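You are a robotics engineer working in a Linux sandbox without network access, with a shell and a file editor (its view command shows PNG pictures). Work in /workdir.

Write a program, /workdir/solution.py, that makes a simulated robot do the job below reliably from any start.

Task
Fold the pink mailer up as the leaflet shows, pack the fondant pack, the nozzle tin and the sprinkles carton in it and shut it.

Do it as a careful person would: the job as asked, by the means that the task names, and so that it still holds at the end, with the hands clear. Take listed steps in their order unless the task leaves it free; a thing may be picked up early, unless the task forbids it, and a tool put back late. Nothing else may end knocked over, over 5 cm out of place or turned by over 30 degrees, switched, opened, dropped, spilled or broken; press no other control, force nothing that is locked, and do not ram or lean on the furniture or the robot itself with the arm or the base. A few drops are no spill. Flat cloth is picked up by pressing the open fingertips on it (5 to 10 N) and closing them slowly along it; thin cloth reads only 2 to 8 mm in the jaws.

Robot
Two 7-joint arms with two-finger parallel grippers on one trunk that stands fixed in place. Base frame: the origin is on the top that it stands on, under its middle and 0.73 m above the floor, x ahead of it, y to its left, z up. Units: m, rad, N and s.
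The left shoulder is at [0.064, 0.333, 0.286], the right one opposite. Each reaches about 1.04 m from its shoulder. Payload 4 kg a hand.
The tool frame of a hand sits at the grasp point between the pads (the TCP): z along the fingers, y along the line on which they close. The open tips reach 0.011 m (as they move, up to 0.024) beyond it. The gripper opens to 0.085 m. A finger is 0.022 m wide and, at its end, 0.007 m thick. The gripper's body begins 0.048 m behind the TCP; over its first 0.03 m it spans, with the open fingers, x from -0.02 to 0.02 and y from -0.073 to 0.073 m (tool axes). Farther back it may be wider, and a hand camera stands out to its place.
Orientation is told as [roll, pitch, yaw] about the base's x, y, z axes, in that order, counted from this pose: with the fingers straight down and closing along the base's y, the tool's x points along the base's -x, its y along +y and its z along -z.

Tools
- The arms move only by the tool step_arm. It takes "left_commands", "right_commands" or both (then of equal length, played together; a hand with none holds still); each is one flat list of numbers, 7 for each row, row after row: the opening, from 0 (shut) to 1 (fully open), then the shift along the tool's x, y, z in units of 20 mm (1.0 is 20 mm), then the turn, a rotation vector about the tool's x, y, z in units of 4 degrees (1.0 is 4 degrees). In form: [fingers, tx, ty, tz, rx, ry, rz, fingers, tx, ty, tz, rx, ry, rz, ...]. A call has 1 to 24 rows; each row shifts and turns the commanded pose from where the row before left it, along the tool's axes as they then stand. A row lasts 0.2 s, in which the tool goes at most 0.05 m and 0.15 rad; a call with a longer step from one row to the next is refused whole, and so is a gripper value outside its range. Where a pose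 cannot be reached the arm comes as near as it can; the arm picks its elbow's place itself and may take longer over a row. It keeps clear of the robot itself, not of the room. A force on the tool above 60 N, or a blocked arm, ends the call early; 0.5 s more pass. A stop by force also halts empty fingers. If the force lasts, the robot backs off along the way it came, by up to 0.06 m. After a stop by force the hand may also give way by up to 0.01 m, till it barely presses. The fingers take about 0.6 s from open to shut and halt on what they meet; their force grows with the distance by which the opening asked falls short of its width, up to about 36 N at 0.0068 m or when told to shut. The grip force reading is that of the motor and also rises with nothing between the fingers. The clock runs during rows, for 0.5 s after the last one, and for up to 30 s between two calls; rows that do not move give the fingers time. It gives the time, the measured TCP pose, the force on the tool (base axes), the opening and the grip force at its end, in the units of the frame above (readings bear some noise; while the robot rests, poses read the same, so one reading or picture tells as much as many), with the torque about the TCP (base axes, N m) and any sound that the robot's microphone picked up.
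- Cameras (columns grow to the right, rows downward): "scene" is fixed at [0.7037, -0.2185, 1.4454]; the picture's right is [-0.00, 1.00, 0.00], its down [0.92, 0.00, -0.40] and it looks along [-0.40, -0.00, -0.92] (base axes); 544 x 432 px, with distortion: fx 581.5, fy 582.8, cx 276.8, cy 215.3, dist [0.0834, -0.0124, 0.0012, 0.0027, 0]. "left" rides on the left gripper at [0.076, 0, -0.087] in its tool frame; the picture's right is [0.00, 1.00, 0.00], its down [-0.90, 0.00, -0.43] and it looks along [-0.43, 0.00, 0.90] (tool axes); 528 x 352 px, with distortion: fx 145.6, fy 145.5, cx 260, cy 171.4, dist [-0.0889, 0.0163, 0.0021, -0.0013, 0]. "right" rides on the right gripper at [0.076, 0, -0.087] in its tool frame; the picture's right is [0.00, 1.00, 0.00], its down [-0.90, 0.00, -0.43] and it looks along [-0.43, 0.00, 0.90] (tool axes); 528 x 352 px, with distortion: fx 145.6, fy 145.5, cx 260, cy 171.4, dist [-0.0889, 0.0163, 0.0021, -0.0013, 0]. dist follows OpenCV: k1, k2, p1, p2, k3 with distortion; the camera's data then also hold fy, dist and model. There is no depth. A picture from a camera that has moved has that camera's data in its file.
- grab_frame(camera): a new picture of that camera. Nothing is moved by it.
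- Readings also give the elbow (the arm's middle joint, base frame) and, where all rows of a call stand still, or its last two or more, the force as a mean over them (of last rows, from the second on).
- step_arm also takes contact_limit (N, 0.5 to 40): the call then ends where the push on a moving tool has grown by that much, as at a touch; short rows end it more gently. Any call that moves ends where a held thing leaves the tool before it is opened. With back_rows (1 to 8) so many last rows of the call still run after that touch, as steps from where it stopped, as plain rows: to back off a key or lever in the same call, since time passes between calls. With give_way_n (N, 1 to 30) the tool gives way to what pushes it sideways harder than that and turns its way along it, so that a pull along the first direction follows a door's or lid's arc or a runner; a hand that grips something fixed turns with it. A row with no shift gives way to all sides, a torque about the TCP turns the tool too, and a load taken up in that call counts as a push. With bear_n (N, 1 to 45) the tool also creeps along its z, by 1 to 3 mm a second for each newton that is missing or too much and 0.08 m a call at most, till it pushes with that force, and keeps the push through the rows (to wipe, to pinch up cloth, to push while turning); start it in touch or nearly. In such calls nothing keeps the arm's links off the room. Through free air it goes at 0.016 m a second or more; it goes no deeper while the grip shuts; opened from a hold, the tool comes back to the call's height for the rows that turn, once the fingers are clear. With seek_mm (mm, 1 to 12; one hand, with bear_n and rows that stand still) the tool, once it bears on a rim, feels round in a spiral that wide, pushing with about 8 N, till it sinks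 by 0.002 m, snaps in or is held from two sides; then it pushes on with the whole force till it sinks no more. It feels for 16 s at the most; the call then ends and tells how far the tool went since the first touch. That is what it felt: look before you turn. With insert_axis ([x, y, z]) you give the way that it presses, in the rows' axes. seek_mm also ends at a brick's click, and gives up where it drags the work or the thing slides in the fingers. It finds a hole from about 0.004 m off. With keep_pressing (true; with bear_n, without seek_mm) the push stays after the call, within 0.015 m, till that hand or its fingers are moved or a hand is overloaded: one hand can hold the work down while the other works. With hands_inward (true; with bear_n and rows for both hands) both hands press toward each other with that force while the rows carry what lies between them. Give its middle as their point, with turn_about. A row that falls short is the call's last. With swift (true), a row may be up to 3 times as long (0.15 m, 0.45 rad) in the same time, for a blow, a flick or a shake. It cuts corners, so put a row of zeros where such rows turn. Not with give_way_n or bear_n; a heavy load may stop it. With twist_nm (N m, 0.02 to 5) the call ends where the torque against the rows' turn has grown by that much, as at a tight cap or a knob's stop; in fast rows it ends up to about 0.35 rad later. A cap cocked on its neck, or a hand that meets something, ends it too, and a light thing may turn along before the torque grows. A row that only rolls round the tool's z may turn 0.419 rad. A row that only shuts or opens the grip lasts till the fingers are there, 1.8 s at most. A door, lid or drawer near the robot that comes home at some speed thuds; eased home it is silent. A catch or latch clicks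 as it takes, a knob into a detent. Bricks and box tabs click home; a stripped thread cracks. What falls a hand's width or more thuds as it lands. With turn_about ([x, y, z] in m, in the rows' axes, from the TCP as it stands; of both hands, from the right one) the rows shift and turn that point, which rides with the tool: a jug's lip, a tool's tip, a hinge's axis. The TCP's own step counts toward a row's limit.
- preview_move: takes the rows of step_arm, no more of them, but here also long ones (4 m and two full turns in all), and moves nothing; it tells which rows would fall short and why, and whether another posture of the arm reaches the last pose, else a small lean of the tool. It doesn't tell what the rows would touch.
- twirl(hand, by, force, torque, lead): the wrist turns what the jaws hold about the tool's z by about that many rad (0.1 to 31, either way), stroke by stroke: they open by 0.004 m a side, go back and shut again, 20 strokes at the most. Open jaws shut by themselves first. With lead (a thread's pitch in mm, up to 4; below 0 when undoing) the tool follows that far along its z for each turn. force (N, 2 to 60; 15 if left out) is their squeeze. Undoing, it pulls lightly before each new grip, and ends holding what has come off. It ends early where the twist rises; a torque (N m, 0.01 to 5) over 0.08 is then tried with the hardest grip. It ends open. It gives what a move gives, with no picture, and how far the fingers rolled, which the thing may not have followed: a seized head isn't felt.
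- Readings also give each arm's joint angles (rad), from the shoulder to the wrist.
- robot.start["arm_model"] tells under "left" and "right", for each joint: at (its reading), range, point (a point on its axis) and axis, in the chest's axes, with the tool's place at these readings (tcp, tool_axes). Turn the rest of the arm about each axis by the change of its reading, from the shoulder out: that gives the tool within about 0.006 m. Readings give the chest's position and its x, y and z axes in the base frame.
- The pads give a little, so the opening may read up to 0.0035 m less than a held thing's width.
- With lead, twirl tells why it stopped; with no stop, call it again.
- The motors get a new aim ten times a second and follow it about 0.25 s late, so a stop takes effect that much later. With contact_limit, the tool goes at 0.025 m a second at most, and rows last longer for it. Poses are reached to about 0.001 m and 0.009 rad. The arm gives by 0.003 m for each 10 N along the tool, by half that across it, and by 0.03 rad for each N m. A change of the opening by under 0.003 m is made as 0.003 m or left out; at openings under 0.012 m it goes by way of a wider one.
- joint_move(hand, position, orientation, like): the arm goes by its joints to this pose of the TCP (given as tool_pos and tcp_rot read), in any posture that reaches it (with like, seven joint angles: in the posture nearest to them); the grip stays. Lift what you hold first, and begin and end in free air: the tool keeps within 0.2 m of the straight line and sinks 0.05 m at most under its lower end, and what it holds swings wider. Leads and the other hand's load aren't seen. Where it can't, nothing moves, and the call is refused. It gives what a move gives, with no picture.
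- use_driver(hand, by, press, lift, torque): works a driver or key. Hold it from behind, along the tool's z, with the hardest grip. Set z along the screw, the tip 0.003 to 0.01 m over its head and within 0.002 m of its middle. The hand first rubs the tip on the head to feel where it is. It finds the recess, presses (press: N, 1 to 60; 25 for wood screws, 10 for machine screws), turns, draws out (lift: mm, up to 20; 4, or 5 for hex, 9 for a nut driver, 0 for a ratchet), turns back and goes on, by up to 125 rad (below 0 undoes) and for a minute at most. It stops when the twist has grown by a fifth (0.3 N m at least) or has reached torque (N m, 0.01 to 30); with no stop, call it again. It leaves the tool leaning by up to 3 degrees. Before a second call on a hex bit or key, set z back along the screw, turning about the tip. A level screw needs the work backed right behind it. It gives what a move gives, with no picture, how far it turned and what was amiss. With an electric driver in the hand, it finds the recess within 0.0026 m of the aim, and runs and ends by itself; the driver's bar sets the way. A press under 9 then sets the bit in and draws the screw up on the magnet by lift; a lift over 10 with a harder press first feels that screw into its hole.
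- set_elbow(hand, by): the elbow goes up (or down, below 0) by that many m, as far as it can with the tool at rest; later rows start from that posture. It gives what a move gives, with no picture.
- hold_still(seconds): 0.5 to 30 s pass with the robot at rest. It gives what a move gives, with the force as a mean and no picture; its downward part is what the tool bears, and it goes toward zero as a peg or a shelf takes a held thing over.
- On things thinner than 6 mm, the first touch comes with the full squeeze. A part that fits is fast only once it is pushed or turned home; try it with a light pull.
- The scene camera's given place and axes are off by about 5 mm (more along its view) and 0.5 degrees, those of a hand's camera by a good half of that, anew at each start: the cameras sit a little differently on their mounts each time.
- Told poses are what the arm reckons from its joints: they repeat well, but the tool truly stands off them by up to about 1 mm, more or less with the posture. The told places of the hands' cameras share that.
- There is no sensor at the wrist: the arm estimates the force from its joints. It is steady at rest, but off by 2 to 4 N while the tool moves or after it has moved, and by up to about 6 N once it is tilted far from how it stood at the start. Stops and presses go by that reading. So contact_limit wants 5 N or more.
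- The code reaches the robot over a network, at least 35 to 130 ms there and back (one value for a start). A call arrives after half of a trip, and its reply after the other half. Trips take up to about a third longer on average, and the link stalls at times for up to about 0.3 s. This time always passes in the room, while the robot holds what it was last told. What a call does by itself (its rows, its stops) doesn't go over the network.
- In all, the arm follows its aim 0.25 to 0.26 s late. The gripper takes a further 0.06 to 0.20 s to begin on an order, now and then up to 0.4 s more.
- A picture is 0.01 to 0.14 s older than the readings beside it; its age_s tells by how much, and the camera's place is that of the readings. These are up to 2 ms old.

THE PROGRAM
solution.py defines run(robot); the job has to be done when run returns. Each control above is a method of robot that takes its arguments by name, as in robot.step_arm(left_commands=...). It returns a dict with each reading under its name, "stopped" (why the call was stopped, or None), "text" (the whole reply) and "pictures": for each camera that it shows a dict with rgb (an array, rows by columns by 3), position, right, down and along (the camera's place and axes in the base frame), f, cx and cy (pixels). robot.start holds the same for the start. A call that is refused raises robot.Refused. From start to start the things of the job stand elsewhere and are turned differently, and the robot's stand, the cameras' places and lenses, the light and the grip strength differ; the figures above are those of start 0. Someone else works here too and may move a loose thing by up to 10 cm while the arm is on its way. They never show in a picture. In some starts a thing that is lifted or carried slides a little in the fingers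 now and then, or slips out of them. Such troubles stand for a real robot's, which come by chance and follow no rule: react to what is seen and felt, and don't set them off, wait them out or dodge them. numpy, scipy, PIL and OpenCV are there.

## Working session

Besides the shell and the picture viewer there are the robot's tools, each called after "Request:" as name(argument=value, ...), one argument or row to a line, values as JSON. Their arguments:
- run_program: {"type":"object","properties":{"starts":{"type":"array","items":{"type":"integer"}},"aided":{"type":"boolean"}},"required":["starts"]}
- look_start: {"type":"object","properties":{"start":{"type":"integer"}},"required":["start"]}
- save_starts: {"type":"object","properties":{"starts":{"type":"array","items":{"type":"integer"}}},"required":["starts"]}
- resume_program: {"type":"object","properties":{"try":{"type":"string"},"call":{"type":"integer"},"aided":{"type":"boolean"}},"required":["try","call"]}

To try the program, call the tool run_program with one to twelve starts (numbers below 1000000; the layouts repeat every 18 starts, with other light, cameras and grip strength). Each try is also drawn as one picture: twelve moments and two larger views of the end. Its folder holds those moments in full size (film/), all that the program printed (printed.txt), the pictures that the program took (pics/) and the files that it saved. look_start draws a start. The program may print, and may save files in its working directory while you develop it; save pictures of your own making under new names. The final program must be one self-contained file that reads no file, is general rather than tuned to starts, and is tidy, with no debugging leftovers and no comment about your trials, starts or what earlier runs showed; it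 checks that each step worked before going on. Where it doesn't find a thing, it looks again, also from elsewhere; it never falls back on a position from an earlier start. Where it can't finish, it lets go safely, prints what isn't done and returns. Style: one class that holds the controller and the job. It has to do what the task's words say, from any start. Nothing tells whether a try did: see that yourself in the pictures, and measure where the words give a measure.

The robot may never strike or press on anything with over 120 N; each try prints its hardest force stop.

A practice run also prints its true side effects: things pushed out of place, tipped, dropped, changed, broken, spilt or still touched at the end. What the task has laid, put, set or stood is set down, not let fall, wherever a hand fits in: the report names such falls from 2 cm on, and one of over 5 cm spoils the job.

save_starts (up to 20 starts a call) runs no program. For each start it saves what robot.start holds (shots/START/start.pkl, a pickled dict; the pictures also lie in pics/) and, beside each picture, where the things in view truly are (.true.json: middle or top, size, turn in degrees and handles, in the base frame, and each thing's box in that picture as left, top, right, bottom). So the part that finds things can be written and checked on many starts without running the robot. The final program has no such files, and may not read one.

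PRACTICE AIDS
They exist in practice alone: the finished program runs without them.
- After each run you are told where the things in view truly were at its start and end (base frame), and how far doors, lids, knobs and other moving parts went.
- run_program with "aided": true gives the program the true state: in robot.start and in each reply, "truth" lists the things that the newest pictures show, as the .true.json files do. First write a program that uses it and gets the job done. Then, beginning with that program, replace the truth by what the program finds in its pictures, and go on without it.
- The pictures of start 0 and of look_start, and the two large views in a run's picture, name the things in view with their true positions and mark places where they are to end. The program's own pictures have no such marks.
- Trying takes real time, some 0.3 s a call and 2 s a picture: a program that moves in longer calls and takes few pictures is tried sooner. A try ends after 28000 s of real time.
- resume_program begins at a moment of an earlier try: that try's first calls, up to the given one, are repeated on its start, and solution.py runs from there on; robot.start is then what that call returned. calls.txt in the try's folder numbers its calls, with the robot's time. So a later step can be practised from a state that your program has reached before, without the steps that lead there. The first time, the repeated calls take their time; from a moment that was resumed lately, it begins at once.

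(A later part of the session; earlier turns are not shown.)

```bash
cd /workdir; cat src/a_head.py src/b_ctl.py
```

```text
"""Folds the pink mailer, packs three things in it and shuts it.

Lengths are in mm and angles in degrees. The mailer's frame has its origin on the table under the middle of
the floor panel, u along the length and v toward the lid; `side` is +1 or -1 for the two ends of u.
"""
import itertools
import re
from types import SimpleNamespace

import cv2
import numpy as np
from scipy.optimize import least_squares
from scipy.spatial import cKDTree
from scipy.spatial.distance import cdist
from scipy.spatial.transform import Rotation

HANDS = ('left', 'right')
CAMERAS = (*HANDS, 'scene')
SIDES = (1, -1)
SITE = ('x', 'y', 'yaw')
FLANK = {'left': 1, 'right': -1}
X, Y, Z = np.eye(3)
WORLD = np.eye(4)
FINGERS_DOWN = np.diag([-1., 1., -1.])
SHOULDER = {hand: np.array([60, 330 * FLANK[hand], 286.]) for hand in HANDS}
WRIST = np.array([0, 0, -309, 1.])
UPPER_ARM, FOREARM = 420, 314
RESTING_JOINTS = [0., .19, 0., 2.05, 0., .9, -1.6]
TUCKING_JOINTS = [-1.2, 1.22, -.23, 2.23, -.47, 1.2, -1.]
NEAREST_WRIST = 256
CARRY_HEIGHT = 36
SINKING_SPEED = 85
LAST_PINCH = (76.5, 31.5)

# The arms' columns and the post between them, as balls: x, y, z, radius.
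TRUNK = np.array([(60, y, z, 50) for y in (-330, 330) for z in range(10, 300, 25)]
                 + [(0, 0, z, 53) for z in (10, 40)] + [(x, 0, 95, 30) for x in range(-100, 51, 25)]
                 + [(45 - z / 4, 0, z, 32) for z in range(120, 620, 25)], float)

# The things in the order of packing: their size, the share of their top that is printed pale, their place along u.
ITEMS = {'fondant pack': ((75, 42, 24), .58, -38), 'nozzle tin': ((70, 40, 22), 0, 38),
         'sprinkles carton': ((72, 38, 25), .35, 0)}

# Panels of the flat blank: parent, a point on the hinge, the hinge's axis, outline.
PANELS = {
    'floor': (None, (0, 56.5), -X, [(-103, -56.5), (103, -56.5), (103, 56.5), (-103, 56.5)]),
    'front': ('floor', (0, -56.5), -X, [(-100, -114), (100, -114), (100, -56.5), (-100, -56.5)]),
    'back': ('floor', (0, 56.5), X, [(-100, 56.5), (100, 56.5), (100, 114.3), (-100, 114.3)]),
    'lid': ('back', (0, 114.3), X, [(-92, 114.3), (92, 114.3), (92, 224), (-92, 224)]),
    'tuck': ('lid', (0, 224), X, [(-87.5, 224), (87.5, 224), (87.5, 258), (75, 275), (-75, 275), (-87.5, 258)]),
}
for k in SIDES:
    for panel, parent, outline in (
            ('front ear', 'front', [(100, -59.5), (151.5, -60), (151.5, -96), (126, -110), (100, -113)]),
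            ('back ear', 'back', [(100, 59.5), (151.5, 60), (151.5, 96), (126, 110), (100, 113)]),
            ('outer', 'floor', [(103, -57), (161.3, -57), (161.3, 57), (103, 57)]),
            ('rim', ('outer', k), [(161.3, -54), (168.2, -54), (168.2, 54), (161.3, 54)]),
            ('inner', ('rim', k), [(168.2, -53.5), (224.3, -50.3), (224.3, 50.3), (168.2, 53.5)]),
            ('wing', 'lid', [(92, 116), (105, 119), (118, 131), (131, 146), (140.5, 165), (140.5, 199), (92, 218)])):
        PANELS[panel, k] = (parent, (k * outline[0][0], 0), -k * Y, [(k * u, v) for u, v in outline])
FLOOR_CORNERS = [(*corner, 0) for corner in PANELS['floor'][3]]

# Where the mailer lies for each stage (x, y, yaw). Its lid points toward the robot and rises beside the post,
# and the leaning wrists stay within 0.42 m of the trunk.
PLACES = {'flat': (300, 0, 90), 'raising': (315, -58, 120), 'raised': (235, -70, 90), 'first end': (206, -88, 90),
          'second end': (235, 112, 70), 'packing': (245, 0, 90), 'shutting': (166, -90, 90)}


def unit(vector):
    return np.asarray(vector, float) / np.maximum(np.linalg.norm(vector, axis=-1, keepdims=True), 1e-9)


def sin(angle):
    return np.sin(np.radians(angle))


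def cos(angle):
    return np.cos(np.radians(angle))


def heading(vector):
    return np.degrees(np.arctan2(vector[1], vector[0]))


def wrap(angle):
    return (angle + 180) % 360 - 180


def square(size):
    return np.ones((size, size), np.uint8)


def frame(origin=(0, 0, 0), axes=np.eye(3)):
    pose = np.eye(4)
    pose[:3, :3], pose[:3, 3] = axes, origin
    return pose


def turn(axis, angle, about=(0, 0, 0)):
    axes = cv2.Rodrigues(np.radians(angle) * np.asarray(axis, float))[0]
    return frame(about - axes @ about, axes)


def on_table(x, y, yaw):
    return frame((x, y, 0)) @ turn(Z, yaw)


def carry(pose, points):
    return np.asarray(points, float) @ pose[:3, :3].T + pose[:3, 3]


def up(pose, height):
    return frame((0, 0, height)) @ pose


def drawn_back(pose, distance):
    return pose @ frame((0, 0, -distance))


def tip_reach(gap):
    return np.sqrt(57 ** 2 - (gap / 2 - 5.7) ** 2) - 33


def aim(point, camera, lean=(0, 0), gap=0., x=0., y=0.):
    """The tool pose that puts the fingertips, taken at (x, y) of the tool's axes, on a point.

    The hand's camera stands toward the heading `camera`, and the wrist leans toward +u and +v by `lean`.
    """
    along = -unit([*np.tan(np.radians(lean)), 1])
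    across = unit(np.cross(along, [cos(camera), sin(camera), 0]))
    axes = np.column_stack([np.cross(across, along), across, along])
    return frame(point - axes @ [x, y, tip_reach(gap)], axes)


def glide(start, goal, count):
    """Places (x, y, yaw) from one to another; a half turn goes clockwise."""
    swing = wrap(goal[2] - start[2] + 60) - 60
    return np.linspace(start, (*goal[:2], start[2] + swing), count + 1)[1:]


def flap_path(length, radius, top, squeeze=10):
    """Where a finger's edge goes, as (distance out from the hinge, height), to lift a flat flap and to fold it over.

    The finger aims inside the flap's edge by `squeeze`, so that the flap rises with it by friction.
    """
    lift = [((length - squeeze) * cos(a), length * sin(a) - a / 10) for a in (0, 4, 8, 14, 20, 26, 32, 38, 44)]
    over = [(radius * cos(a) + 1.5 * sin(a), 1.5 + radius * sin(a) - 1.5 * cos(a)) for a in np.linspace(80, top, 7)]
    return lift, [(.45 * length, .75 * length)] + over


def lid_frame(tilt):
    """The lid's frame on the standing back wall: the origin on its hinge and z along it."""
    return frame((0, np.interp(tilt, (-3, 30), (59.5, 55.2)), 59.3)) @ turn(X, tilt)


def hand_balls(pose, gap):
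    """Balls that fill a hand; the first four are its fingertips."""
    y, z = gap / 2, tip_reach(gap)
    half = [(5, y + 3, z - 5, 6), (-5, y + 3, z - 5, 6), (0, y + 4, z - 22, 11), (0, y + 13, z - 46, 16),
            (0, y / 2 + 30, -58, 18), (0, y / 2 + 6, -48, 18), (0, 36, -82, 26), (60, 22, -155, 30)]
    balls = np.array([(x, side * y, z, radius) for x, y, z, radius in half for side in SIDES]
                     + [(0, 0, -72, 26), (79, 0, -100, 25), (-40, 0, -102, 23), (0, 0, -309, 52)]
                     + [(0, 0, z, 43) for z in range(-120, -280, -38)], float)
    balls[:, :3] = carry(pose, balls[:, :3])
    return balls


def arm_span(hand, pose):
    """The way from an arm's shoulder to its wrist."""
    return (pose @ WRIST)[:3] - SHOULDER[hand]


def clearance(balls, others):
    return (cdist(balls[:, :3], others[:, :3]) - balls[:, 3:] - others[:, 3]).min(initial=1e3)


class MailerJob:
    """Steers the two arms, finds the things in the pictures and does the job."""

    def __init__(self, robot):
        self.robot, self.last, self.clicks = robot, {}, 0
        self.note(robot.start)
        self.target = {hand: self.measured(hand) for hand in HANDS}
        self.gap = {hand: min(85, self.opening(hand)) for hand in HANDS}
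        self.edge_points, self.face_points = self.trace_blank()
        self.white = {camera: np.zeros(2) for camera in CAMERAS}
        self.belief = dict.fromkeys(['x', 'y', 'yaw', *PANELS, *itertools.product(CAMERAS, (*range(6), 'blur'))], 0.)
        self.expected, self.done = {}, set()
        self.things, self.touched, self.packed, self.held = {}, set(), [], None
        self.overview, self.room = [], 450

    # ---- Readings ----

    def note(self, reply):
        self.last.update(reply)
        self.clicks += reply.get('text', '').count('click')
        return reply

    def measured(self, hand):
        axes = Rotation.from_euler('xyz', self.last[hand + '_tcp_rot']).as_matrix() @ FINGERS_DOWN
        return frame(1000 * np.array(self.last[hand + '_tool_pos']), axes)

    def opening(self, hand):
        return 1000 * self.last[hand + '_opening']

    def push(self, hand):
        """The force with which a hand presses down."""
        return self.last[hand + '_ft_force'][2]

    def mend_targets(self):
        """The robot shifts the aim of a hand that lets go under load; this shows once the hand rests in free air."""
        for hand in HANDS:
            pose = self.measured(hand)
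            if pose[2, 3] > 75 and np.abs((pose - self.target[hand]) * (100, 100, 100, 1)).max() > 2:
                self.target[hand] = pose

    # ---- Moves ----

    @staticmethod
    def rows(start, marks):
        numbers = []
        for pose, gap in marks:
            step, start = np.linalg.inv(start) @ pose, pose
            numbers += [gap / 85, *step[:3, 3] / 20, *Rotation.from_matrix(step[:3, :3]).as_rotvec(degrees=True) / 4]
        return [float(number) for number in numbers]

    def send(self, marks, **options):
        """Runs each hand's rows, given as (pose, gap). Returns whether they ran to the end without a touch."""
        while all(marks.values()):
            reply = self.note(self.robot.step_arm(**options, **{
                hand + '_commands': self.rows(self.target[hand], rows[:24]) for hand, rows in marks.items()}))
            stop = reply['stopped'] or ''.join(re.findall(r'out of reach.*', reply['text']))
            row = re.search(r'row (\d+)', stop)
            done = int(row[1]) if row else 24
            for hand, rows in marks.items():
                self.target[hand], self.gap[hand] = rows[:done][-1]
            if stop:
                self.target.update({hand: self.measured(hand) for hand in (HANDS if reply['stopped'] else marks)})
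            if 'held thing' in stop and not self.held:
                self.play({hand: [rows[:done][-1]] for hand, rows in marks.items()}, base=WORLD)
            elif reply['stopped'] and 'contact_limit' in options and 'held thing' not in stop:
                return False
            elif stop and not re.search(r'short by 0\.00[0-7] m and 0\.0([01]\d?)? rad', stop):
                raise RuntimeError(stop)
            marks = {hand: rows[done:] for hand, rows in marks.items()}
        return True

    def play(self, ways, speed=200, spin=37, base=None, **options):
        """Moves hands in step through poses of the mailer's frame, each given alone or as (pose, gap)."""
        base = self.box if base is None else base
        marks = {hand: [(self.target[hand], self.gap[hand])] for hand in ways}
        for steps in itertools.zip_longest(*ways.values()):
            legs = {}
            for hand, step in zip(ways, steps):
                start, gap = marks[hand][-1]
                pose, gap = step if isinstance(step, tuple) else (step, gap)
                end = start if pose is None else base @ pose
                rotation = Rotation.from_matrix(start[:3, :3].T @ end[:3, :3]).as_rotvec(degrees=True)
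                legs[hand] = (start, end[:3, 3] - start[:3, 3], rotation, gap)
            seconds = max(max(np.linalg.norm(shift) / speed, np.linalg.norm(rotation) / spin,
                              -shift[2] / SINKING_SPEED * (start[2, 3] + shift[2] < 100))
                          for start, shift, rotation, _ in legs.values())
            count = int(seconds / .2 - 1e-6) + 1
            for hand, (start, shift, rotation, gap) in legs.items():
                marks[hand] += [(frame(shift * share) @ start @ turn(rotation, share), gap)
                                for share in np.arange(1, count + 1) / count]
        return self.send({hand: rows[1:] for hand, rows in marks.items()}, **options)

    def move(self, hand, *steps, **options):
        return self.play({hand: steps}, **options)

    def grip(self, gaps):
        changes = {hand: [(self.target[hand], gap)] for hand, gap in gaps.items() if gap != self.gap[hand]}
        if changes:
            self.send(changes)

    def pinch(self, *hands):
        self.grip(dict.fromkeys(hands, 0))
        if not all(.7 < self.opening(hand) < 9 for hand in hands):
            raise RuntimeError('the fingers missed the card')

    def wait(self, seconds):
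        self.note(self.robot.hold_still(seconds=seconds))

    def swing(self, hand, pose, joints):
        """Goes to a pose of the base frame in the posture nearest to these joint angles."""
        angles = Rotation.from_matrix(pose[:3, :3] @ FINGERS_DOWN).as_euler('xyz')
        self.note(self.robot.joint_move(hand=hand, position=list(pose[:3, 3] / 1000), orientation=list(angles), like=joints))
        self.target[hand] = self.measured(hand)

    def raise_elbow(self, hand):
        """An elbow that has drifted sideways would swing far ahead when the hand leans."""
        if abs(self.last[hand + '_joint angles'][2]) > .2:
            self.note(self.robot.set_elbow(hand=hand, by=.15))

    @staticmethod
    def posture(hand, pose):
        """A pose's roll about the vertical, its lean in the rolled axes and the bearing of its wrist."""
        axis = np.cross(-Z, pose[:3, 2])
        lean = unit(axis) * np.degrees(np.arctan2(np.linalg.norm(axis), -pose[2, 2]))
        roll = heading((turn(lean, -1) @ pose)[:, 0])
        return roll, carry(turn(Z, -roll), lean), heading(arm_span(hand, pose))

    def route(self, hand, goal, start=None, count=8):
        """Poses on to a goal that roll the way the last joint allows and keep the wrist off the shoulder."""
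        now = start is None
        start = self.target[hand] if now else start
        (roll, lean, bearing), (end_roll, end_lean, end_bearing) = self.posture(hand, start), self.posture(hand, goal)
        twist = wrap(roll - bearing)
        if now:
            joint = -FLANK[hand] * np.degrees(self.last[hand + '_joint angles'][6])
            twist = joint + wrap(twist - joint)
        rolled = wrap(end_roll - end_bearing) - twist + wrap(end_bearing - bearing)
        poses = []
        for share in np.arange(1, count) / count:
            pose = (frame((1 - share) * start[:3, 3] + share * goal[:3, 3]) @ turn(Z, roll + share * rolled)
                    @ turn((1 - share) * lean + share * end_lean, 1) @ turn(X, 180))
            arm = arm_span(hand, pose)
            lack = np.sqrt(max(0, NEAREST_WRIST ** 2 - arm[2] ** 2)) - np.hypot(*arm[:2])
            poses.append(frame(max(0, lack) * unit(arm * (1, 1, 0))) @ pose)
        return poses + [goal]

    def travel(self, goals, base=None):
        base = self.box if base is None else base
        goals = {hand: base @ goal for hand, goal in goals.items()}
        far = {hand: goal for hand, goal in goals.items() if np.abs(goal - self.target[hand]).max() > 1e-3}
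        if far:
            self.play({hand: self.route(hand, goal) for hand, goal in far.items()}, 240, 42, WORLD)

    def lift(self, hand, height):
        self.move(hand, up(self.target[hand], height), base=WORLD)

    @staticmethod
    def aside(hand):
        return aim((365, 320 * FLANK[hand], 170), 90 * FLANK[hand])

    def rest(self, *hands):
        """Takes hands out of the way, and straightens an arm whose elbow has drifted to one side."""
        self.travel({hand: self.aside(hand) for hand in hands or HANDS}, WORLD)
        for hand in hands or HANDS:
            if np.abs(np.subtract(self.last[hand + '_joint angles'], RESTING_JOINTS)).max() > .3:
                self.swing(hand, self.aside(hand), RESTING_JOINTS)

    def withdraw(self, hands=HANDS):
        """Sets down what is held, lets go of the card and takes these hands out of the way."""
        if self.held:
            self.let_down()
        for hand in hands:
            self.target[hand] = self.measured(hand)
        self.grip({hand: max(self.gap[hand], 30) for hand in hands})
        for hand in hands:
            if self.target[hand][2, 3] < 190:
                try:
                    self.move(hand, drawn_back(self.target[hand], 45), base=WORLD, speed=80)
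                except RuntimeError as trouble:
                    print(f'The {hand} hand cannot draw straight back: {trouble}.')
                self.travel({hand: up(self.target[hand], max(0, 150 - self.target[hand][2, 3]))}, WORLD)
        self.rest(*hands)
```

```bash
cd /workdir; cat src/c_vis.py
```

```text
    # ---- Pictures ----

    def photo(self, *cameras):
        views = [self.view(camera, self.note(self.robot.grab_frame(camera=camera))['pictures'][camera])
                 for camera in cameras]
        self.mend_targets()
        return views

    def view(self, camera, picture):
        """Straightens a picture and sorts its pixels into the colours of the job."""
        f, centre = picture['f'], np.array([picture['cx'], picture['cy']])
        lens = np.array([[f, 0, centre[0]], [0, picture.get('fy', f), centre[1]], [0, 0, 1.]])
        centre = centre + 24
        height, width = np.array(picture['rgb'].shape[:2]) + 48
        pinhole = np.array([[f, 0, centre[0]], [0, f, centre[1]], [0, 0, 1.]])
        maps = cv2.initUndistortRectifyMap(lens, np.array(picture.get('dist', [0] * 5), float), None, pinhole,
                                           (int(width), int(height)), cv2.CV_32FC1)
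        rgb = cv2.remap(np.asarray(picture['rgb'], np.float32), *maps, cv2.INTER_LINEAR)
        rgb = cv2.GaussianBlur(rgb, (0, 0), .7)
        light = rgb.max(axis=2)
        chroma = np.log((rgb[..., ::2] + 8) / (rgb[..., 1:2] + 8))
        for window in (.14, .07):
            grey = (light > 85) & (np.abs(chroma - self.white[camera]).max(axis=2) < window)
            if grey.sum() > 3000:
                self.white[camera] = np.median(chroma[grey], axis=0)
        red, blue = np.moveaxis(chroma - self.white[camera], 2, 0)
        dark = light < .42 * (np.median(light[grey]) if grey.any() else 170)
        floor = (blue < -.1) & (blue > -.45) | dark
        parts = cv2.connectedComponents(cv2.morphologyEx(floor.astype(np.uint8), cv2.MORPH_OPEN, square(21)))[1]
        floor = (parts > 0) & (np.bincount(parts.ravel())[parts] > 3500)
        floor = (cv2.dilate(floor.astype(np.uint8), square(9)) > 0) & (blue > -.5)
        colours = {'fondant pack': np.min([blue / .34, (blue - .6 * red) / .22, (red + .02) / .12], axis=0),
                   'nozzle tin': -red / .42, 'sprinkles carton': (-blue - .14) / .26 * ~floor}
        colours = {name: np.clip(level, 0, 1) * (light > 40) for name, level in colours.items()}
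        goods = sum(colours.values()) > .5
        pinkness = (red + .55 * blue - .16).astype(np.float32)
        pink = (pinkness > 0) & ~goods & (light > 40)
        told = frame(1000 * np.array(picture['position']), Rotation.from_matrix(
            np.column_stack([picture['right'], picture['down'], picture['along']])).as_matrix())
        view = SimpleNamespace(camera=camera, told=told, f=f, centre=centre, light=light, colours=colours)
        view.pink = cv2.morphologyEx(pink.astype(np.uint8), cv2.MORPH_CLOSE, square(3))
        view.patches = cv2.connectedComponents(cv2.dilate(view.pink, square(5)))[1]
        dark = cv2.morphologyEx((dark & ~pink & ~goods).astype(np.uint8), cv2.MORPH_OPEN, square(5))
        view.hidden = (cv2.dilate(dark, square(7)) > 0) | self.behind_arms(view)
        view.blind = view.hidden | (cv2.dilate(goods.astype(np.uint8), square(7)) > 0)
        view.ground = np.where(floor, -1, 1) * ~view.blind
        rows, columns = np.nonzero(view.pink & ~cv2.erode(view.pink, square(3)) & ~view.blind)
        slope = np.column_stack([cv2.Sobel(pinkness, -1, *order)[rows, columns] / 8 for order in ((1, 0), (0, 1))])
        steep = np.maximum(np.linalg.norm(slope, axis=1), 1e-6)
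        depth = pinkness[rows, columns] / steep
        sharp = (steep > .025) & (np.abs(depth) < 2)
        view.normals = -unit(slope[sharp])
        view.edges = np.column_stack([columns, rows])[sharp] + view.normals * depth[sharp, None]
        return view

    def behind_arms(self, view):
        """The pixels of a view that an arm may cover."""
        balls = [TRUNK + (0, 0, 0, 5)]
        for hand in HANDS:
            tool, elbow = self.measured(hand), 1000 * np.array(self.last[hand + '_elbow'])
            parts = hand_balls(tool, self.opening(hand))
            links = [(SHOULDER[hand], elbow)] + [(elbow, (tool @ WRIST)[:3])] * (hand != view.camera)
            balls += [(*point, 62) for link in links for point in np.linspace(*link, 12)]
            balls.append(parts[:14] if hand == view.camera else parts + (0, 0, 0, 5))
        balls = np.vstack(balls)
        offsets = carry(np.linalg.inv(view.told), balls[:, :3])
        limit = np.sqrt(np.maximum(1 - (balls[:, 3] / np.linalg.norm(offsets, axis=1)) ** 2, .3))
        height, width = view.pink.shape
        pixels = (np.dstack(np.meshgrid(np.arange(2, width, 4), np.arange(2, height, 4))) - view.centre) / view.f
        rays = unit(np.dstack([pixels, np.ones(pixels.shape[:2])]))
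        covered = (rays @ unit(offsets).T > limit).any(axis=2)
        return cv2.resize(covered.astype(np.uint8), (width, height), interpolation=cv2.INTER_NEAREST) > 0

    def eye(self, view, belief=None):
        """The camera's pose, with the error of its mount taken out."""
        error = np.array([(belief or self.belief)[view.camera, i] for i in range(6)])
        return view.told @ frame(error[:3]) @ turn(error[3:], 1)

    def project(self, view, points, belief=None):
        """Pixels and depths of points of the base frame."""
        seen = carry(np.linalg.inv(self.eye(view, belief)), points)
        return view.centre + view.f * seen[..., :2] / np.maximum(seen[..., 2:], 5), seen[..., 2]

    def sample(self, view, image, points):
        """An image's values at points of the base frame; zero outside the view."""
        pixels, depth = self.project(view, points)
        columns, rows = np.moveaxis(np.rint(pixels).astype(int), -1, 0)
        inside = (depth > 5) & (rows >= 0) & (rows < image.shape[0]) & (columns >= 0) & (columns < image.shape[1])
        return image[rows * inside, columns * inside] * inside

    # ---- Finding the mailer ----

    @property
    def site(self):
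        return np.array([self.belief[key] for key in SITE])

    @property
    def box(self):
        return on_table(*self.site)

    def panels(self, belief=None):
        """For each panel, the pose that takes its points on the flat blank to the base frame."""
        belief = belief or self.belief
        poses = {None: up(on_table(belief['x'], belief['y'], belief['yaw']), 1.5)}
        for name, (parent, hinge, axis, _) in PANELS.items():
            poses[name] = poses[parent] @ turn(axis, belief[name], np.array([*hinge, 0.]))
        return np.array([poses[name] for name in PANELS])

    @staticmethod
    def trace_blank():
        """Points along the panels' edges and over their faces, each with its panel's number."""
        edge, face = [], []
        for index, (*_, outline) in enumerate(PANELS.values()):
            corners = np.array([(*corner, 0.) for corner in outline])
            for start, end in zip(corners, np.roll(corners, -1, axis=0)):
                count = int(np.linalg.norm(end - start) / 3) + 1
                edge += [(index, *start + (end - start) * (i + .5) / count, *unit(end - start)) for i in range(count)]
            face += [(index, u, v, 0) for u in range(-216, 217, 16) for v in range(-112, 273, 16)
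                     if cv2.pointPolygonTest(np.float32(outline), (u, v), False) > 0]
        return np.array(edge), np.array(face, float)

    @staticmethod
    def folded(poses, traced):
        """Where traced points of the blank are when its panels have these poses."""
        poses = poses[traced[:, 0].astype(int)]
        return np.einsum('nij,nj->ni', poses[:, :3, :3], traced[:, 1:4]) + poses[:, :3, 3]

    def card(self, belief=None):
        return self.folded(self.panels(belief), self.face_points)

    def silhouette(self, view, belief=None):
        image = np.zeros(view.pink.shape, np.uint8)
        for pose, (*_, outline) in zip(self.panels(belief), PANELS.values()):
            corners = carry(pose, [(*corner, z) for corner in outline for z in (-1.5, 1.5)])
            pixels, depth = self.project(view, corners, belief)
            near, far = corners[depth <= 10], corners[depth > 10]
            if len(near) and len(far):
                share = (10 - depth[depth <= 10, None]) / (depth[depth > 10] - depth[depth <= 10, None])
                cuts = near[:, None] + share[..., None] * (far - near[:, None])
                pixels = self.project(view, np.vstack([far, *cuts]), belief)[0]
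            if len(far):
                cv2.fillConvexPoly(image, cv2.convexHull(np.int32(pixels * 8)), 1, shift=3)
        return image

    def match(self, view, gate):
        """Pairs the edge pixels of the pink area with the nearest points on the model's silhouette."""
        poses, image = self.panels(), self.silhouette(view)
        points = self.folded(poses, self.edge_points)
        axes = poses[self.edge_points[:, 0].astype(int), :3, :3]
        eye = self.eye(view)
        across = np.cross(np.einsum('nij,nj->ni', axes, self.edge_points[:, 4:]), points - eye[:3, 3])
        found = []
        for outward in (across, -across):
            traced = self.edge_points[:, :4].copy()
            traced[:, 3] = 1.5 * np.sign(np.sum(outward * axes[:, :, 2], axis=1))
            pixels, depth = self.project(view, self.folded(poses, traced))
            normals = unit((outward @ eye[:3, :3])[:, :2])
            free = depth > 15
            for step in (1.6, 3):
                column, row = np.clip(np.rint(pixels + step * normals), 0, np.array(image.shape[::-1]) - 1).T
                free &= image[row.astype(int), column.astype(int)] == 0
            found.append(np.hstack([traced, pixels, normals])[free])
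        found = np.vstack(found)
        if not len(found) or not len(view.edges):
            return np.zeros((0, 4)), np.zeros((0, 2)), np.zeros((0, 2))
        scale = 2 + 1.5 * gate
        distance, index = cKDTree(found[:, 4:] * (1, 1, scale, scale)).query(
            np.hstack([view.edges, scale * view.normals]))
        near = (distance < 2 + 3 * gate) & (np.sum(found[index, 6:] * view.normals, axis=1) > .7)
        return found[index[near], :4], found[index[near], 6:], view.edges[near]

    def fit(self, views, play, priors=()):
        """Adjusts the mailer's place, by about `play`, and its folds to the views; returns the place's doubt."""
        priors = {'x': (self.belief['x'], play), 'y': (self.belief['y'], play), 'yaw': (self.belief['yaw'], play / 2),
                  **self.expected, **dict(priors)}
        names, (prior, spread) = list(priors), np.array(list(priors.values()), float).T
        for gate in (6, 4, 3, 2, 1.5, 1, 1):
            pairs = [self.match(view, gate) for view in views]

            def gaps(belief):
                poses = self.panels(belief)
                return np.concatenate([
                    np.sum((self.project(view, self.folded(poses, traced), belief)[0] - edges) * normals, axis=1)
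                    + belief[view.camera, 'blur'] for view, (traced, normals, edges) in zip(views, pairs)])

            gap = gaps(self.belief)
            slopes = np.column_stack([(gaps({**self.belief, name: self.belief[name] + .02}) - gap) / .02
                                      for name in names])
            weighted = slopes.T / (1 + (gap / gate) ** 2) ** 2 / (4 + 2 * gate ** 2)
            covariance = np.linalg.inv(weighted @ slopes + np.diag(spread ** -2))
            values = np.array([self.belief[name] for name in names])
            values -= covariance @ (weighted @ gap + (values - prior) / spread ** 2)
            self.belief.update(zip(names, values))
        return np.sqrt(np.diag(covariance)[:3] @ (1, 1, 3))

    def misfit(self, views, belief=None):
        """The share of the mailer's area in which the model and the views disagree."""
        wrong = area = 0
        for view in views:
            model = self.silhouette(view, belief)
            touched = np.zeros(view.patches.max() + 1, np.uint8)
            touched[view.patches[self.silhouette(view) > 0]] = 1
            pink = touched[view.patches] & view.pink
            wrong += cv2.erode((model != pink) * np.uint8(~view.blind), square(3)).sum()
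            area += (pink * ~view.blind).sum()
        return wrong / max(area, 500)

    def search(self, views, reach, yaws):
        """Tries places within reach of the believed one and takes the one that the pink areas bear out best."""
        step, points = 6, carry(np.linalg.inv(self.box), self.card())
        count, margin = int(reach / step), int(np.linalg.norm(points[:, :2], axis=1).max() / step) + 2
        ticks = np.arange(-count - margin, count + margin + 1) * step
        levels = np.rint(points[:, 2] / 12) * 12
        votes = {}
        for level in set(levels):
            grid = np.dstack(np.meshgrid(ticks + self.belief['x'], ticks + self.belief['y'], level, indexing='ij'))
            votes[level] = sum(self.sample(view, view.pink - 1. * (~view.blind & (view.pink == 0)), grid)
                               for view in views)
        results = []
        for yaw in yaws:
            cells = np.rint(carry(turn(Z, yaw), points)[:, :2] / step).astype(int) + margin
            score = sum(votes[level][i:i + 2 * count + 1, j:j + 2 * count + 1] for (i, j), level in zip(cells, levels))
            results.append((score.max(), yaw, *np.unravel_index(score.argmax(), score.shape)))
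        _, yaw, i, j = max(results)
        self.belief.update(x=self.belief['x'] + (i - count) * step, y=self.belief['y'] + (j - count) * step, yaw=yaw)

    def locate(self, views):
        """Fits the mailer to views, and searches further off if it does not match where it was."""
        before = dict(self.belief)
        doubt, error = self.fit(views, 6), self.misfit(views)
        if error > .04:
            near, self.belief = self.belief, before
            self.search(views, 130, before['yaw'] + np.arange(-48, 49, 6))
            far_doubt, far_error = self.fit(views, 12), self.misfit(views)
            if far_error < .8 * error:
                return far_doubt, far_error
            self.belief = near
        return doubt, error

    def look(self, cameras=HANDS):
        """Finds the mailer anew. Returns the views and how far its floor's corners are from where they were."""
        before, views = dict(self.belief), self.photo(*cameras)
        corners = carry(self.box, FLOOR_CORNERS)
        doubt, error = self.locate(views)
        if doubt > 1.3 or error > .04:
            self.belief = before
            views += self.photo(*(camera for camera in CAMERAS if camera not in cameras))
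            doubt, error = self.locate(views)
        if doubt > 4 or error > .25:
            raise RuntimeError('the mailer cannot be made out')
        return views, np.linalg.norm(carry(self.box, FLOOR_CORNERS) - corners, axis=1).max()

    def expect(self, angles, spread=4):
        for name, angle in angles.items():
            self.belief[name], self.expected[name] = angle, (angle, spread)

    def gauge(self, name, views, angles):
        """Tries angles for a fold and keeps the one that suits the views clearly better than the believed one."""
        errors = [self.misfit(views, {**self.belief, name: angle}) for angle in angles]
        if min(errors) < .8 * self.misfit(views) - .002:
            self.expect({name: angles[np.argmin(errors)]}, 6)
            self.fit(views, 6)
        return self.belief[name]

    def confirm(self, name, angle, least):
        """Checks in new pictures that a fold, which should rest at about an angle, has reached at least another."""
        self.expect({name: angle}, 7)
        views = self.look(CAMERAS)[0]
        if self.gauge(name, views, range(0, least, 8)) < least:
            raise RuntimeError(f'the fold {name} rests at {self.belief[name]:.0f} degrees')
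        self.expect({name: self.belief[name]})

    def review(self, folds):
        """Finds the mailer again after a mishap, in which these folds may have sprung back.

        A blank whose back wall has sprung back may also have tipped over onto its lid.
        """
        views, before, trials = self.photo(*CAMERAS), (self.belief, self.expected), []
        guesses = [{}] + [{name: angle} for name in folds[:1] for angle in range(0, 96, 15)]
        if 'back' in folds:
            guesses = [{'floor': share * angle, 'back': angle} for angle in range(0, 70, 15) for share in (0, 1)]
        for guess in guesses:
            self.belief, self.expected = map(dict, before)
            self.expect(guess, 10)
            for _ in range(2):
                for name in folds:
                    self.gauge(name, views, range(0, 96, 8))
                error = self.locate(views)[1]
            trials.append((error, self.belief, self.expected))
            if error < .03:
                break
        _, self.belief, self.expected = min(trials, key=lambda trial: trial[0])

    # ---- Finding the things ----

    @staticmethod
    def cover(corners, pixels):
        """How much of each pixel lies within the hull of some corners."""
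        hull = corners[cv2.convexHull(np.float32(corners), returnPoints=False).ravel()]
        inward = unit(np.roll(hull, -1, axis=0) - hull) @ [[0, 1], [-1, 0]]
        return np.clip(.5 + (pixels @ inward.T - np.sum(hull * inward, axis=1)).min(axis=1) / 2.5, 0, 1)

    def fit_thing(self, name, views, place, size):
        """Fits a block of this size near a place to the patches of a thing's colour."""
        corners = np.array(list(itertools.product((-.5, .5), (-.5, .5), (0, 1)))) * size
        pale = ITEMS[name][1] * (size == ITEMS[name][0])
        label = np.array(list(itertools.product((-.5, .5), (.5 - pale, .5), [1]))) * size
        patches = []
        for view in views:
            around, depth = self.project(view, list(itertools.product(*[(p - 60, p + 60) for p in place], (0, 30))))
            low = np.maximum(around.min(axis=0), 0).astype(int)
            high = np.minimum(around.max(axis=0), view.pink.shape[::-1]).astype(int)
            if depth.min() < 15 or (high <= low).any():
                continue
            step = max(1, int((high - low).mean() / 45))
            pixels = np.array(list(itertools.product(*map(range, low, high, (step, step)))))
            colour = view.colours[name][pixels[:, 1], pixels[:, 0]]
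            others = [view.hidden, view.pink] + [view.colours[other] > .3 for other in ITEMS if other != name]
            known = ~np.any([mask[pixels[:, 1], pixels[:, 0]] for mask in others], axis=0)
            light = view.light[pixels[:, 1], pixels[:, 0]]
            glare = light > 1.08 * np.percentile(light[known], 60) if known.any() else known
            known = known & ~glare | (colour > .5)
            patches.append((view, pixels[known], np.clip(1.5 * colour[known] - .25, 0, 1), known.mean() / depth.mean()))
        patches = [patch[:3] for patch in sorted(patches, key=lambda patch: -patch[3])[:4]]
        if sum(patch[2].sum() for patch in patches) < 60:
            return None

        def errors(guess):
            pose, parts = on_table(*guess), []
            for view, pixels, colour in patches:
                error = self.cover(self.project(view, carry(pose, corners))[0], pixels) - colour
                if pale:
                    error *= 1 - .9 * self.cover(self.project(view, carry(pose, label))[0], pixels)
                parts.append(error)
            return np.concatenate(parts)

        guesses = itertools.product(*[p + np.arange(-24, 25, 12) for p in place], range(0, 360 if pale else 180, 30))
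        guesses = sorted(guesses, key=lambda guess: np.sum(errors(guess) ** 2))[:4]
        best = min((least_squares(errors, guess, x_scale=(1, 1, 2), max_nfev=14) for guess in guesses),
                   key=lambda result: result.cost)
        return SimpleNamespace(pose=on_table(*best.x), size=size, views=len(patches),
                               misfit=2 * best.cost / sum(patch[2].sum() for patch in patches))

    def colour_peaks(self, name, views):
        """The places over the table where the views show most of a thing's colour, with their strength."""
        grid = np.dstack(np.meshgrid(np.arange(-130, 560, 5.), np.arange(-760, 760, 5.), 18, indexing='ij'))
        hits = sum(self.sample(view, view.colours[name] > .5, grid) for view in views)
        seen = sum(self.sample(view, ~view.hidden | (view.colours[name] > .5), grid) for view in views)
        share = hits / (seen + 1.)
        score = cv2.GaussianBlur(share, (0, 0), 2.5) - 1.3 * cv2.GaussianBlur(share, (0, 0), 10)
        peaks = np.argwhere((score > .06) & (score >= cv2.dilate(score, square(19))))
        return sorted(((score[i, j], tuple(grid[i, j, :2])) for i, j in peaks), reverse=True)[:3]

    def spot(self, name, views):
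        """Finds a thing that lies on the table; one that a hand has been at may lie on its side."""
        length, width, height = ITEMS[name][0]
        sizes = [(length, width, height)] + [(length, height, width)] * (name in self.touched)
        for _, place in self.colour_peaks(name, views):
            fits = [self.fit_thing(name, views, place, size) for size in sizes]
            fits = [self.fit_thing(name, views, thing.pose[:2, 3], thing.size) for thing in fits if thing]
            fits = [thing for thing in fits if thing and thing.misfit < .6]
            if fits:
                return min(fits, key=lambda thing: thing.misfit)
        return None
```

```bash
cd /workdir; cat src/d_pack.py
```

```text
    # ---- Looking round ----

    def survey(self):
        """Finds the blank and the things. Views from several sides also give the errors of the cameras' mounts."""
        views = [self.view(camera, picture) for camera, picture in self.robot.start['pictures'].items()]
        self.grip(dict.fromkeys(HANDS, 85))
        for x, y, z, camera, lean in ((330, 230, 220, -90, 0), (300, 190, 200, 0, 15), (290, 120, 150, 90, 0)):
            self.travel({hand: aim((x, y * side, z), camera * side, (lean, 0)) for hand, side in FLANK.items()}, WORLD)
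            views += self.photo(*HANDS)
        self.rest()
        views += self.photo(*CAMERAS)
        self.belief.update(x=250, y=0)
        self.search(views, 330, np.arange(-180, 180, 6))
        mounts = {(camera, part): (0, spread * (1.7 if camera == 'scene' else 1)) for camera in CAMERAS
                  for part, spread in zip((*range(6), 'blur'), (2, 2, 2.5, .2, .2, .2, .3))}
        self.fit(views, 20, mounts)
        if self.misfit(views[-3:]) > .1:
            raise RuntimeError('the flat mailer is not found')
        self.overview = views
        self.room = 450 if self.over_table([(x, y, 0) for x in (440, 480) for y in (-200, 0, 200)]) else 700
        for name in ITEMS:
            self.find(name, views)

    def over_table(self, points):
        return all(sum(self.sample(view, view.ground, np.array(points) * (1, 1, 0)) for view in self.overview) > 0)

    def find(self, name, views):
        """Finds a thing in views; where they do not show it, the hands look from further places."""
        stations = [(hand, aim((x, y * side, 220), camera * side, (lean, 0)))
                    for x, y, camera, lean in ((280, 130, 20, 15), (270, 500, 30, 15), (330, 300, -60, 0))
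                    for hand, side in FLANK.items()]
        thing = self.spot(name, views)
        while not thing and stations:
            hand, pose = stations.pop(0)
            self.travel({hand: pose}, WORLD)
            views = views + self.photo(hand, 'scene')
            thing = self.spot(name, views)
            self.rest(hand)
        if not thing:
            raise RuntimeError(f'the {name} is not found')
        self.things[name] = thing

    # ---- Carrying the things ----

    @staticmethod
    def block(pose, size, along=True):
        """Balls that fill a thing; its length lies along the pose's x, or else along its y."""
        offsets = np.outer(np.linspace(-.5, .5, 3) * (size[0] - size[1] + 6), X if along else Y) + size[2] / 2 * Z
        return np.column_stack([carry(pose, offsets), [size[1] / 2 + 1] * 3])

    def standing(self):
        """Balls that fill the trunk and the raised panels of the mailer."""
        card = self.card()
        card = card[card[:, 2] > 12]
        return np.vstack([TRUNK, np.column_stack([card, [5] * len(card)])])

    def others(self, name):
        """Balls that fill the other things on the table."""
        return np.vstack([np.zeros((0, 4))] + [self.block(thing.pose, thing.size) for key, thing in self.things.items()
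                                               if key != name and key not in self.packed])

    def free(self, hand, pose, gap, obstacles):
        """Whether an arm can hold a pose, its wrist bent down, with its hand clear of obstacles, table and room."""
        balls, arm = hand_balls(pose, gap), arm_span(hand, pose)
        reach = np.linalg.norm(arm)
        if not NEAREST_WRIST - 1 < reach < 690:
            return False
        forearm = np.arcsin(arm[2] / reach) - np.arccos((FOREARM ** 2 + reach ** 2 - UPPER_ARM ** 2) / (2 * FOREARM * reach))
        bend = forearm - np.arctan2(pose[2, 2], pose[:2, 2] @ unit(arm[:2]))
        room = self.room + np.clip(350 - balls[:, 2] - balls[:, 3], 0, 60) * (balls[:, 1] < 150)
        return (wrap(np.degrees(bend)) > 5 and (balls[6:, 2] - balls[6:, 3]).min() > 6 and clearance(balls, obstacles) > 3
                and (balls[:, 0] - balls[:, 3]).min() > -125 and all(balls[:, 0] + balls[:, 3] < room))

    def strain(self, hand, pose, gap, obstacles):
        """How awkward a pose is for an arm; infinite where it is not to be had."""
        roll, _, bearing = self.posture(hand, pose)
        twist = abs(wrap(roll - bearing))
        if twist > 152 or not self.free(hand, pose, gap, obstacles):
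            return np.inf
        return max(0, twist - 120) / 2 + max(0, np.linalg.norm(arm_span(hand, pose)) - 480) / 4

    def grasps(self, name, pose, hands=HANDS, turns=(0, 90, 180, 270), leans=range(-40, 49, 8)):
        """Ways to take a thing that lies in a pose: the hand leans along the faces that it squeezes."""
        size = self.things[name].size
        for hand in hands:
            obstacles = np.vstack([self.standing(), self.others(name), hand_balls(self.target[HANDS[hand == 'left']], 85)])
            for angle, lean in itertools.product(turns, leans):
                width = size[angle % 180 == 0]
                hold = aim((0, 0, 5 + 11 * abs(sin(lean))), 0, (lean, 0), width)
                gap = min(85, width + 26)
                strain = self.strain(hand, pose @ turn(Z, angle) @ hold, gap, obstacles)
                if strain < np.inf:
                    cost = strain + abs(lean - 8) / 2 + 30 * (angle % 180 > 0) + 25 * (FLANK[hand] * pose[1, 3] < -40)
                    yield SimpleNamespace(hand=hand, angle=angle, hold=hold, width=width, gap=gap, obstacles=obstacles,
                                          cost=cost)

    def packing_grasps(self, name, pose, hands=HANDS):
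        """Grasps that lean away from the standing lid once the thing is in the mailer."""
        return self.grasps(name, pose, hands, (0, 180), (8, 16, 24, 30))

    def way(self, grasp, start, goal, size=None):
        """Poses on to a goal, straight or by a detour in front of the trunk, that keep the hand and its load clear."""
        hand, gap = grasp.hand, grasp.width if size else grasp.gap
        behind = start if start is not None and start[0, 3] < goal[0, 3] else goal
        for detour in (0, 140):
            via = frame((detour, 0, 0)) @ behind
            leg = [frame((share * detour, 0, 0)) @ behind for share in (0, .5, 1)] if detour else []
            poses = leg[1:] + self.route(hand, goal, via) if behind is start else self.route(hand, via, start) + leg[1::-1]
            loads = [self.block(pose @ np.linalg.inv(grasp.hold), size, grasp.angle % 180 == 0)
                     for pose in poses] if size else []
            if (all(self.free(hand, pose, gap, grasp.obstacles) for pose in poses)
                    and all(clearance(load, self.standing()) > 0 for load in loads)):
                return poses
        return None

    def choose(self, name, grasps, destinations):
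        """The cheapest grasp that the arm can follow unhindered to one of its destinations, with the ways there.

        A destination is a list of poses that the thing passes.
        """
        thing = self.things[name]
        for grasp in sorted(grasps, key=lambda grasp: grasp.cost)[:24]:
            hand, take = grasp.hand, thing.pose @ turn(Z, grasp.angle) @ grasp.hold
            grasp.there = self.way(grasp, None, up(drawn_back(take, 20), 35))
            if not grasp.there or not self.reaches(hand, grasp.there + [take]):
                continue
            for stations in destinations(grasp)[:8]:
                first, *rest = (station @ grasp.hold for station in stations)
                grasp.onward = self.way(grasp, up(take, CARRY_HEIGHT), first, thing.size)
                if (grasp.onward and all(self.free(hand, pose, grasp.width, grasp.obstacles) for pose in rest)
                        and self.reaches(hand, grasp.there[1::2] + [take] + grasp.onward + rest)):
                    return grasp
        return None

    def reaches(self, hand, poses):
        rows = self.rows(self.target[hand], [(pose, 60) for pose in poses])
        try:
            return 'fall short' not in self.robot.preview_move(**{hand + '_commands': rows})['text']
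        except self.robot.Refused:
            return False

    def pick_up(self, name, grasp):
        """Takes a thing, with looks at it on the way down and a light touch at the end."""
        hand, thing = grasp.hand, self.things[name]
        self.grip({hand: grasp.gap})
        self.move(hand, *grasp.there, base=WORLD, speed=240, spin=42)
        for height in (thing.size[2] - 8, 0):
            seen = self.fit_thing(name, self.photo(hand), thing.pose[:2, 3], thing.size)
            change = np.linalg.inv(thing.pose) @ seen.pose if seen else frame((100, 0, 0))
            angle = wrap(2 * heading(change[:, 0])) / 2
            if np.linalg.norm(change[:2, 3]) > 10 or abs(angle) > 15:
                raise RuntimeError(f'the {name} is not where it was')
            thing.pose = thing.pose @ on_table(*change[:2, 3] / 2, angle / 3)
            take = thing.pose @ turn(Z, grasp.angle) @ grasp.hold
            if height:
                self.move(hand, up(drawn_back(take, 12), height), base=WORLD)
        self.touched.add(name)
        if not self.move(hand, take, base=WORLD, speed=25, contact_limit=7):
            raise RuntimeError(f'a finger came down on the {name}')
        self.grip({hand: 0})
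        if abs(self.opening(hand) - grasp.width) > 7:
            self.grip({hand: grasp.gap})
            raise RuntimeError(f'the fingers did not close on the {name}')
        self.held = (name, grasp)
        self.lift(hand, CARRY_HEIGHT)

    def take_along(self, poses):
        name, grasp = self.held
        self.move(grasp.hand, *poses, base=WORLD, speed=160)
        if self.opening(grasp.hand) < grasp.width - 9:
            raise RuntimeError(f'the {name} has slipped out')

    def set_down(self, level):
        """Lowers the held thing till it stands, at the level or earlier, lets go and returns its pose."""
        name, grasp = self.held
        hand = grasp.hand
        load = lambda: self.target[hand] @ np.linalg.inv(grasp.hold)
        self.move(hand, up(self.target[hand], min(0, level + 14 - load()[2, 3])), base=WORLD, speed=90)
        self.move(hand, up(self.target[hand], level - .5 - load()[2, 3]), base=WORLD, speed=25, contact_limit=8)
        pose, self.held = load(), None
        self.grip({hand: grasp.width + 9})
        self.move(hand, up(drawn_back(self.target[hand], 25), 30), base=WORLD, speed=100)
        return pose

    def let_down(self):
        """Ends a carry that went wrong."""
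        name, grasp = self.held
        if self.opening(grasp.hand) > grasp.width - 9:
            self.target[grasp.hand] = self.measured(grasp.hand)
            self.move(grasp.hand, up(self.target[grasp.hand], 8 - self.target[grasp.hand][2, 3]), base=WORLD,
                      speed=25, contact_limit=8)
        self.held = None
        self.grip({grasp.hand: grasp.width + 9})

    def refind(self, name):
        self.find(name, self.photo(*CAMERAS))

    def park(self, name, keep_clear):
        """Moves a thing to a free place on the table from which it can be packed."""
        thing, others, places = self.things[name], self.others(name), {hand: [] for hand in HANDS}
        for hand, x, y, yaw in itertools.product(HANDS, (220, 255, 290, 335), range(280, 440, 25), range(0, 180, 30)):
            if x > 300 and hand == 'left':
                continue
            pose = on_table(x, y * FLANK[hand], yaw)
            balls = self.block(pose, thing.size)
            if (clearance(balls, keep_clear) > 8 and clearance(balls, others) > 28
                    and self.over_table(carry(pose, list(itertools.product((-48, 48), (-32, 32), [0]))))):
                cost = min((grasp.cost for grasp in self.packing_grasps(name, pose, [hand])), default=80)
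                places[hand].append((cost + y / 12, pose))

        def destinations(grasp):
            stations = [(cost, pose @ turn(Z, grasp.angle + flip)) for cost, pose in places[grasp.hand] for flip in (0, 180)]
            stations = [(cost + self.strain(grasp.hand, pose @ grasp.hold, grasp.width + 9, grasp.obstacles), pose)
                        for cost, pose in stations]
            return [[up(pose, CARRY_HEIGHT)] for cost, pose in sorted(stations, key=lambda item: item[0]) if cost < np.inf]

        grasp = self.choose(name, self.grasps(name, thing.pose), destinations)
        if not grasp:
            raise RuntimeError(f'there is no way to move the {name}')
        self.pick_up(name, grasp)
        self.take_along(grasp.onward)
        pose = self.set_down(0)
        thing.pose = on_table(*pose[:2, 3], heading(pose[:, 0]) - grasp.angle)
        self.rest(grasp.hand)

    def swept(self):
        """Balls that cover the table where the mailer is going to slide, first flat and then with its lid raised."""
        sites = [self.site, *((*place, self.site[2]) for place in self.drag_track()), *PLACES.values()]
        rim, points = self.edge_points[::4, 1:4], []
        for start, goal in zip(sites, sites[1:]):
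            if goal is PLACES['raised']:
                rim = rim[(np.abs(rim[:, :2]) < (165, 70)).all(axis=1)]
            points += [carry(on_table(*site), rim) for site in (start, *glide(start, goal, 12))]
        points = np.unique(np.rint(np.vstack(points) / 8), axis=0) * 8
        return np.column_stack([points + 12 * Z, [18] * len(points)])

    def clear_table(self):
        """Moves the things that lie in the blank's way."""
        zone = self.swept()
        for name in sorted(ITEMS, key=lambda name: -self.things[name].pose[0, 3]):
            def make_way(again):
                if again:
                    self.refind(name)
                thing = self.things[name]
                handy = any(grasp.cost < 9 for grasp in self.packing_grasps(name, thing.pose))
                if not handy or clearance(self.block(thing.pose, thing.size), zone) < 0:
                    self.park(name, zone)
            self.attempt(f'moving the {name} aside', make_way)

    def pack(self, name, again):
        self.look(CAMERAS)
        self.place('packing')
        if not (again and self.rescue(name)):
            if len(self.packed) == 2:
                self.spread('left')
            if again:
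                self.rest()
                self.refind(name)
            self.put_in(name)
        self.packed.append(name)
        self.rest()

    def put_in(self, name):
        """Sets a thing down in its place in the mailer, lengthwise from front to back."""
        slot = lambda: self.box @ up(on_table(ITEMS[name][2], 4, -90), 74)
        gate = lambda hand, height: self.box @ up(on_table(190 * FLANK[hand], -10, -90), height)
        keep_clear = np.column_stack([self.card() * (1, 1, 0), [70] * len(self.face_points)])
        for _ in range(4):
            grasp = self.choose(name, self.packing_grasps(name, self.things[name].pose),
                                lambda grasp: [[gate(grasp.hand, CARRY_HEIGHT), gate(grasp.hand, 74), slot()]])
            if grasp:
                break
            keep_clear = np.vstack([keep_clear, (*self.things[name].pose[:3, 3], 0)])
            self.park(name, keep_clear)
        else:
            raise RuntimeError(f'there is no way to pack the {name}')
        hand = grasp.hand
        self.pick_up(name, grasp)
        self.take_along(grasp.onward)
        self.look()
        self.take_along([gate(hand, 74) @ grasp.hold, slot() @ grasp.hold])
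        height = self.set_down(3)[2, 3]
        self.lift(hand, 45)
        if height > 14 or not self.lies_well(self.sight(name, hand)):
            raise RuntimeError(f'the {name} does not lie well in the mailer')

    def sight(self, name, hand, stations=(0,)):
        """The middle (u, v) of a thing in or close to the mailer, seen from above at these u; else None."""
        grid = np.array(list(itertools.product(range(-210, 211, 3), range(-120, 55, 3), [24])))
        hits = seen = 0
        for u in stations:
            self.travel({hand: aim((u, 22, 110), -90, (0, -14), 50)})
            view, = self.photo(hand)
            coloured = view.colours[name] > .5
            hits += self.sample(view, coloured, carry(self.box, grid))
            seen += self.sample(view, coloured | ~view.hidden, carry(self.box, grid))
        patch = grid[hits > seen / 2, :2]
        return np.median(patch, axis=0) if 9 * len(patch) > 350 else None

    @staticmethod
    def lies_well(place):
        """Whether a thing at this place leaves room for the lid's wings and its tuck flap."""
        return place is not None and abs(place[0]) < 58 and abs(place[1] - 4) < 22

    def rescue(self, name):
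        """Drags a thing that has fallen against a wall clear of it. Returns whether it then lies in the mailer."""
        for _ in range(4):
            self.grip({'left': 50})
            place = self.sight(name, 'left', (90, 0, -90))
            self.rest()
            if place is None or abs(place[0]) > 176 or self.lies_well(place):
                return self.lies_well(place)
            within = abs(place[0]) < 98 and place[1] > -56
            side = 1 if place[0] > 0 else -1
            goal = (np.clip(place[0], -40, 40), 4) if within else (side * 205, place[1])
            hand, tip = self.hand(side), lambda point, z: aim((*point, z), -90, (0, -14))
            self.grip({hand: 0})
            self.travel({hand: tip(place, 105)})
            self.move(hand, tip(place, 10), speed=25, contact_limit=6)
            self.move(hand, tip(goal, (self.target[hand] @ frame((0, 0, tip_reach(0))))[2, 3] - 1), speed=40)
            self.lift(hand, 85)
            self.rest()
            self.look(CAMERAS)
        raise RuntimeError(f'the {name} lies against a wall of the mailer')

    def spread(self, hand):
        """Opens the fingers between the first two things to make room for the third."""
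        between = lambda z: aim((0, 4, z), -90, (0, -8))
        self.grip({hand: 0})
        self.approach({hand: between(100)})
        self.move(hand, between(35))
        self.move(hand, between(8), speed=25, contact_limit=8)
        for gap in (30, 44, 58, 20):
            self.grip({hand: gap})
        self.move(hand, between(100))
        self.rest(hand)
```

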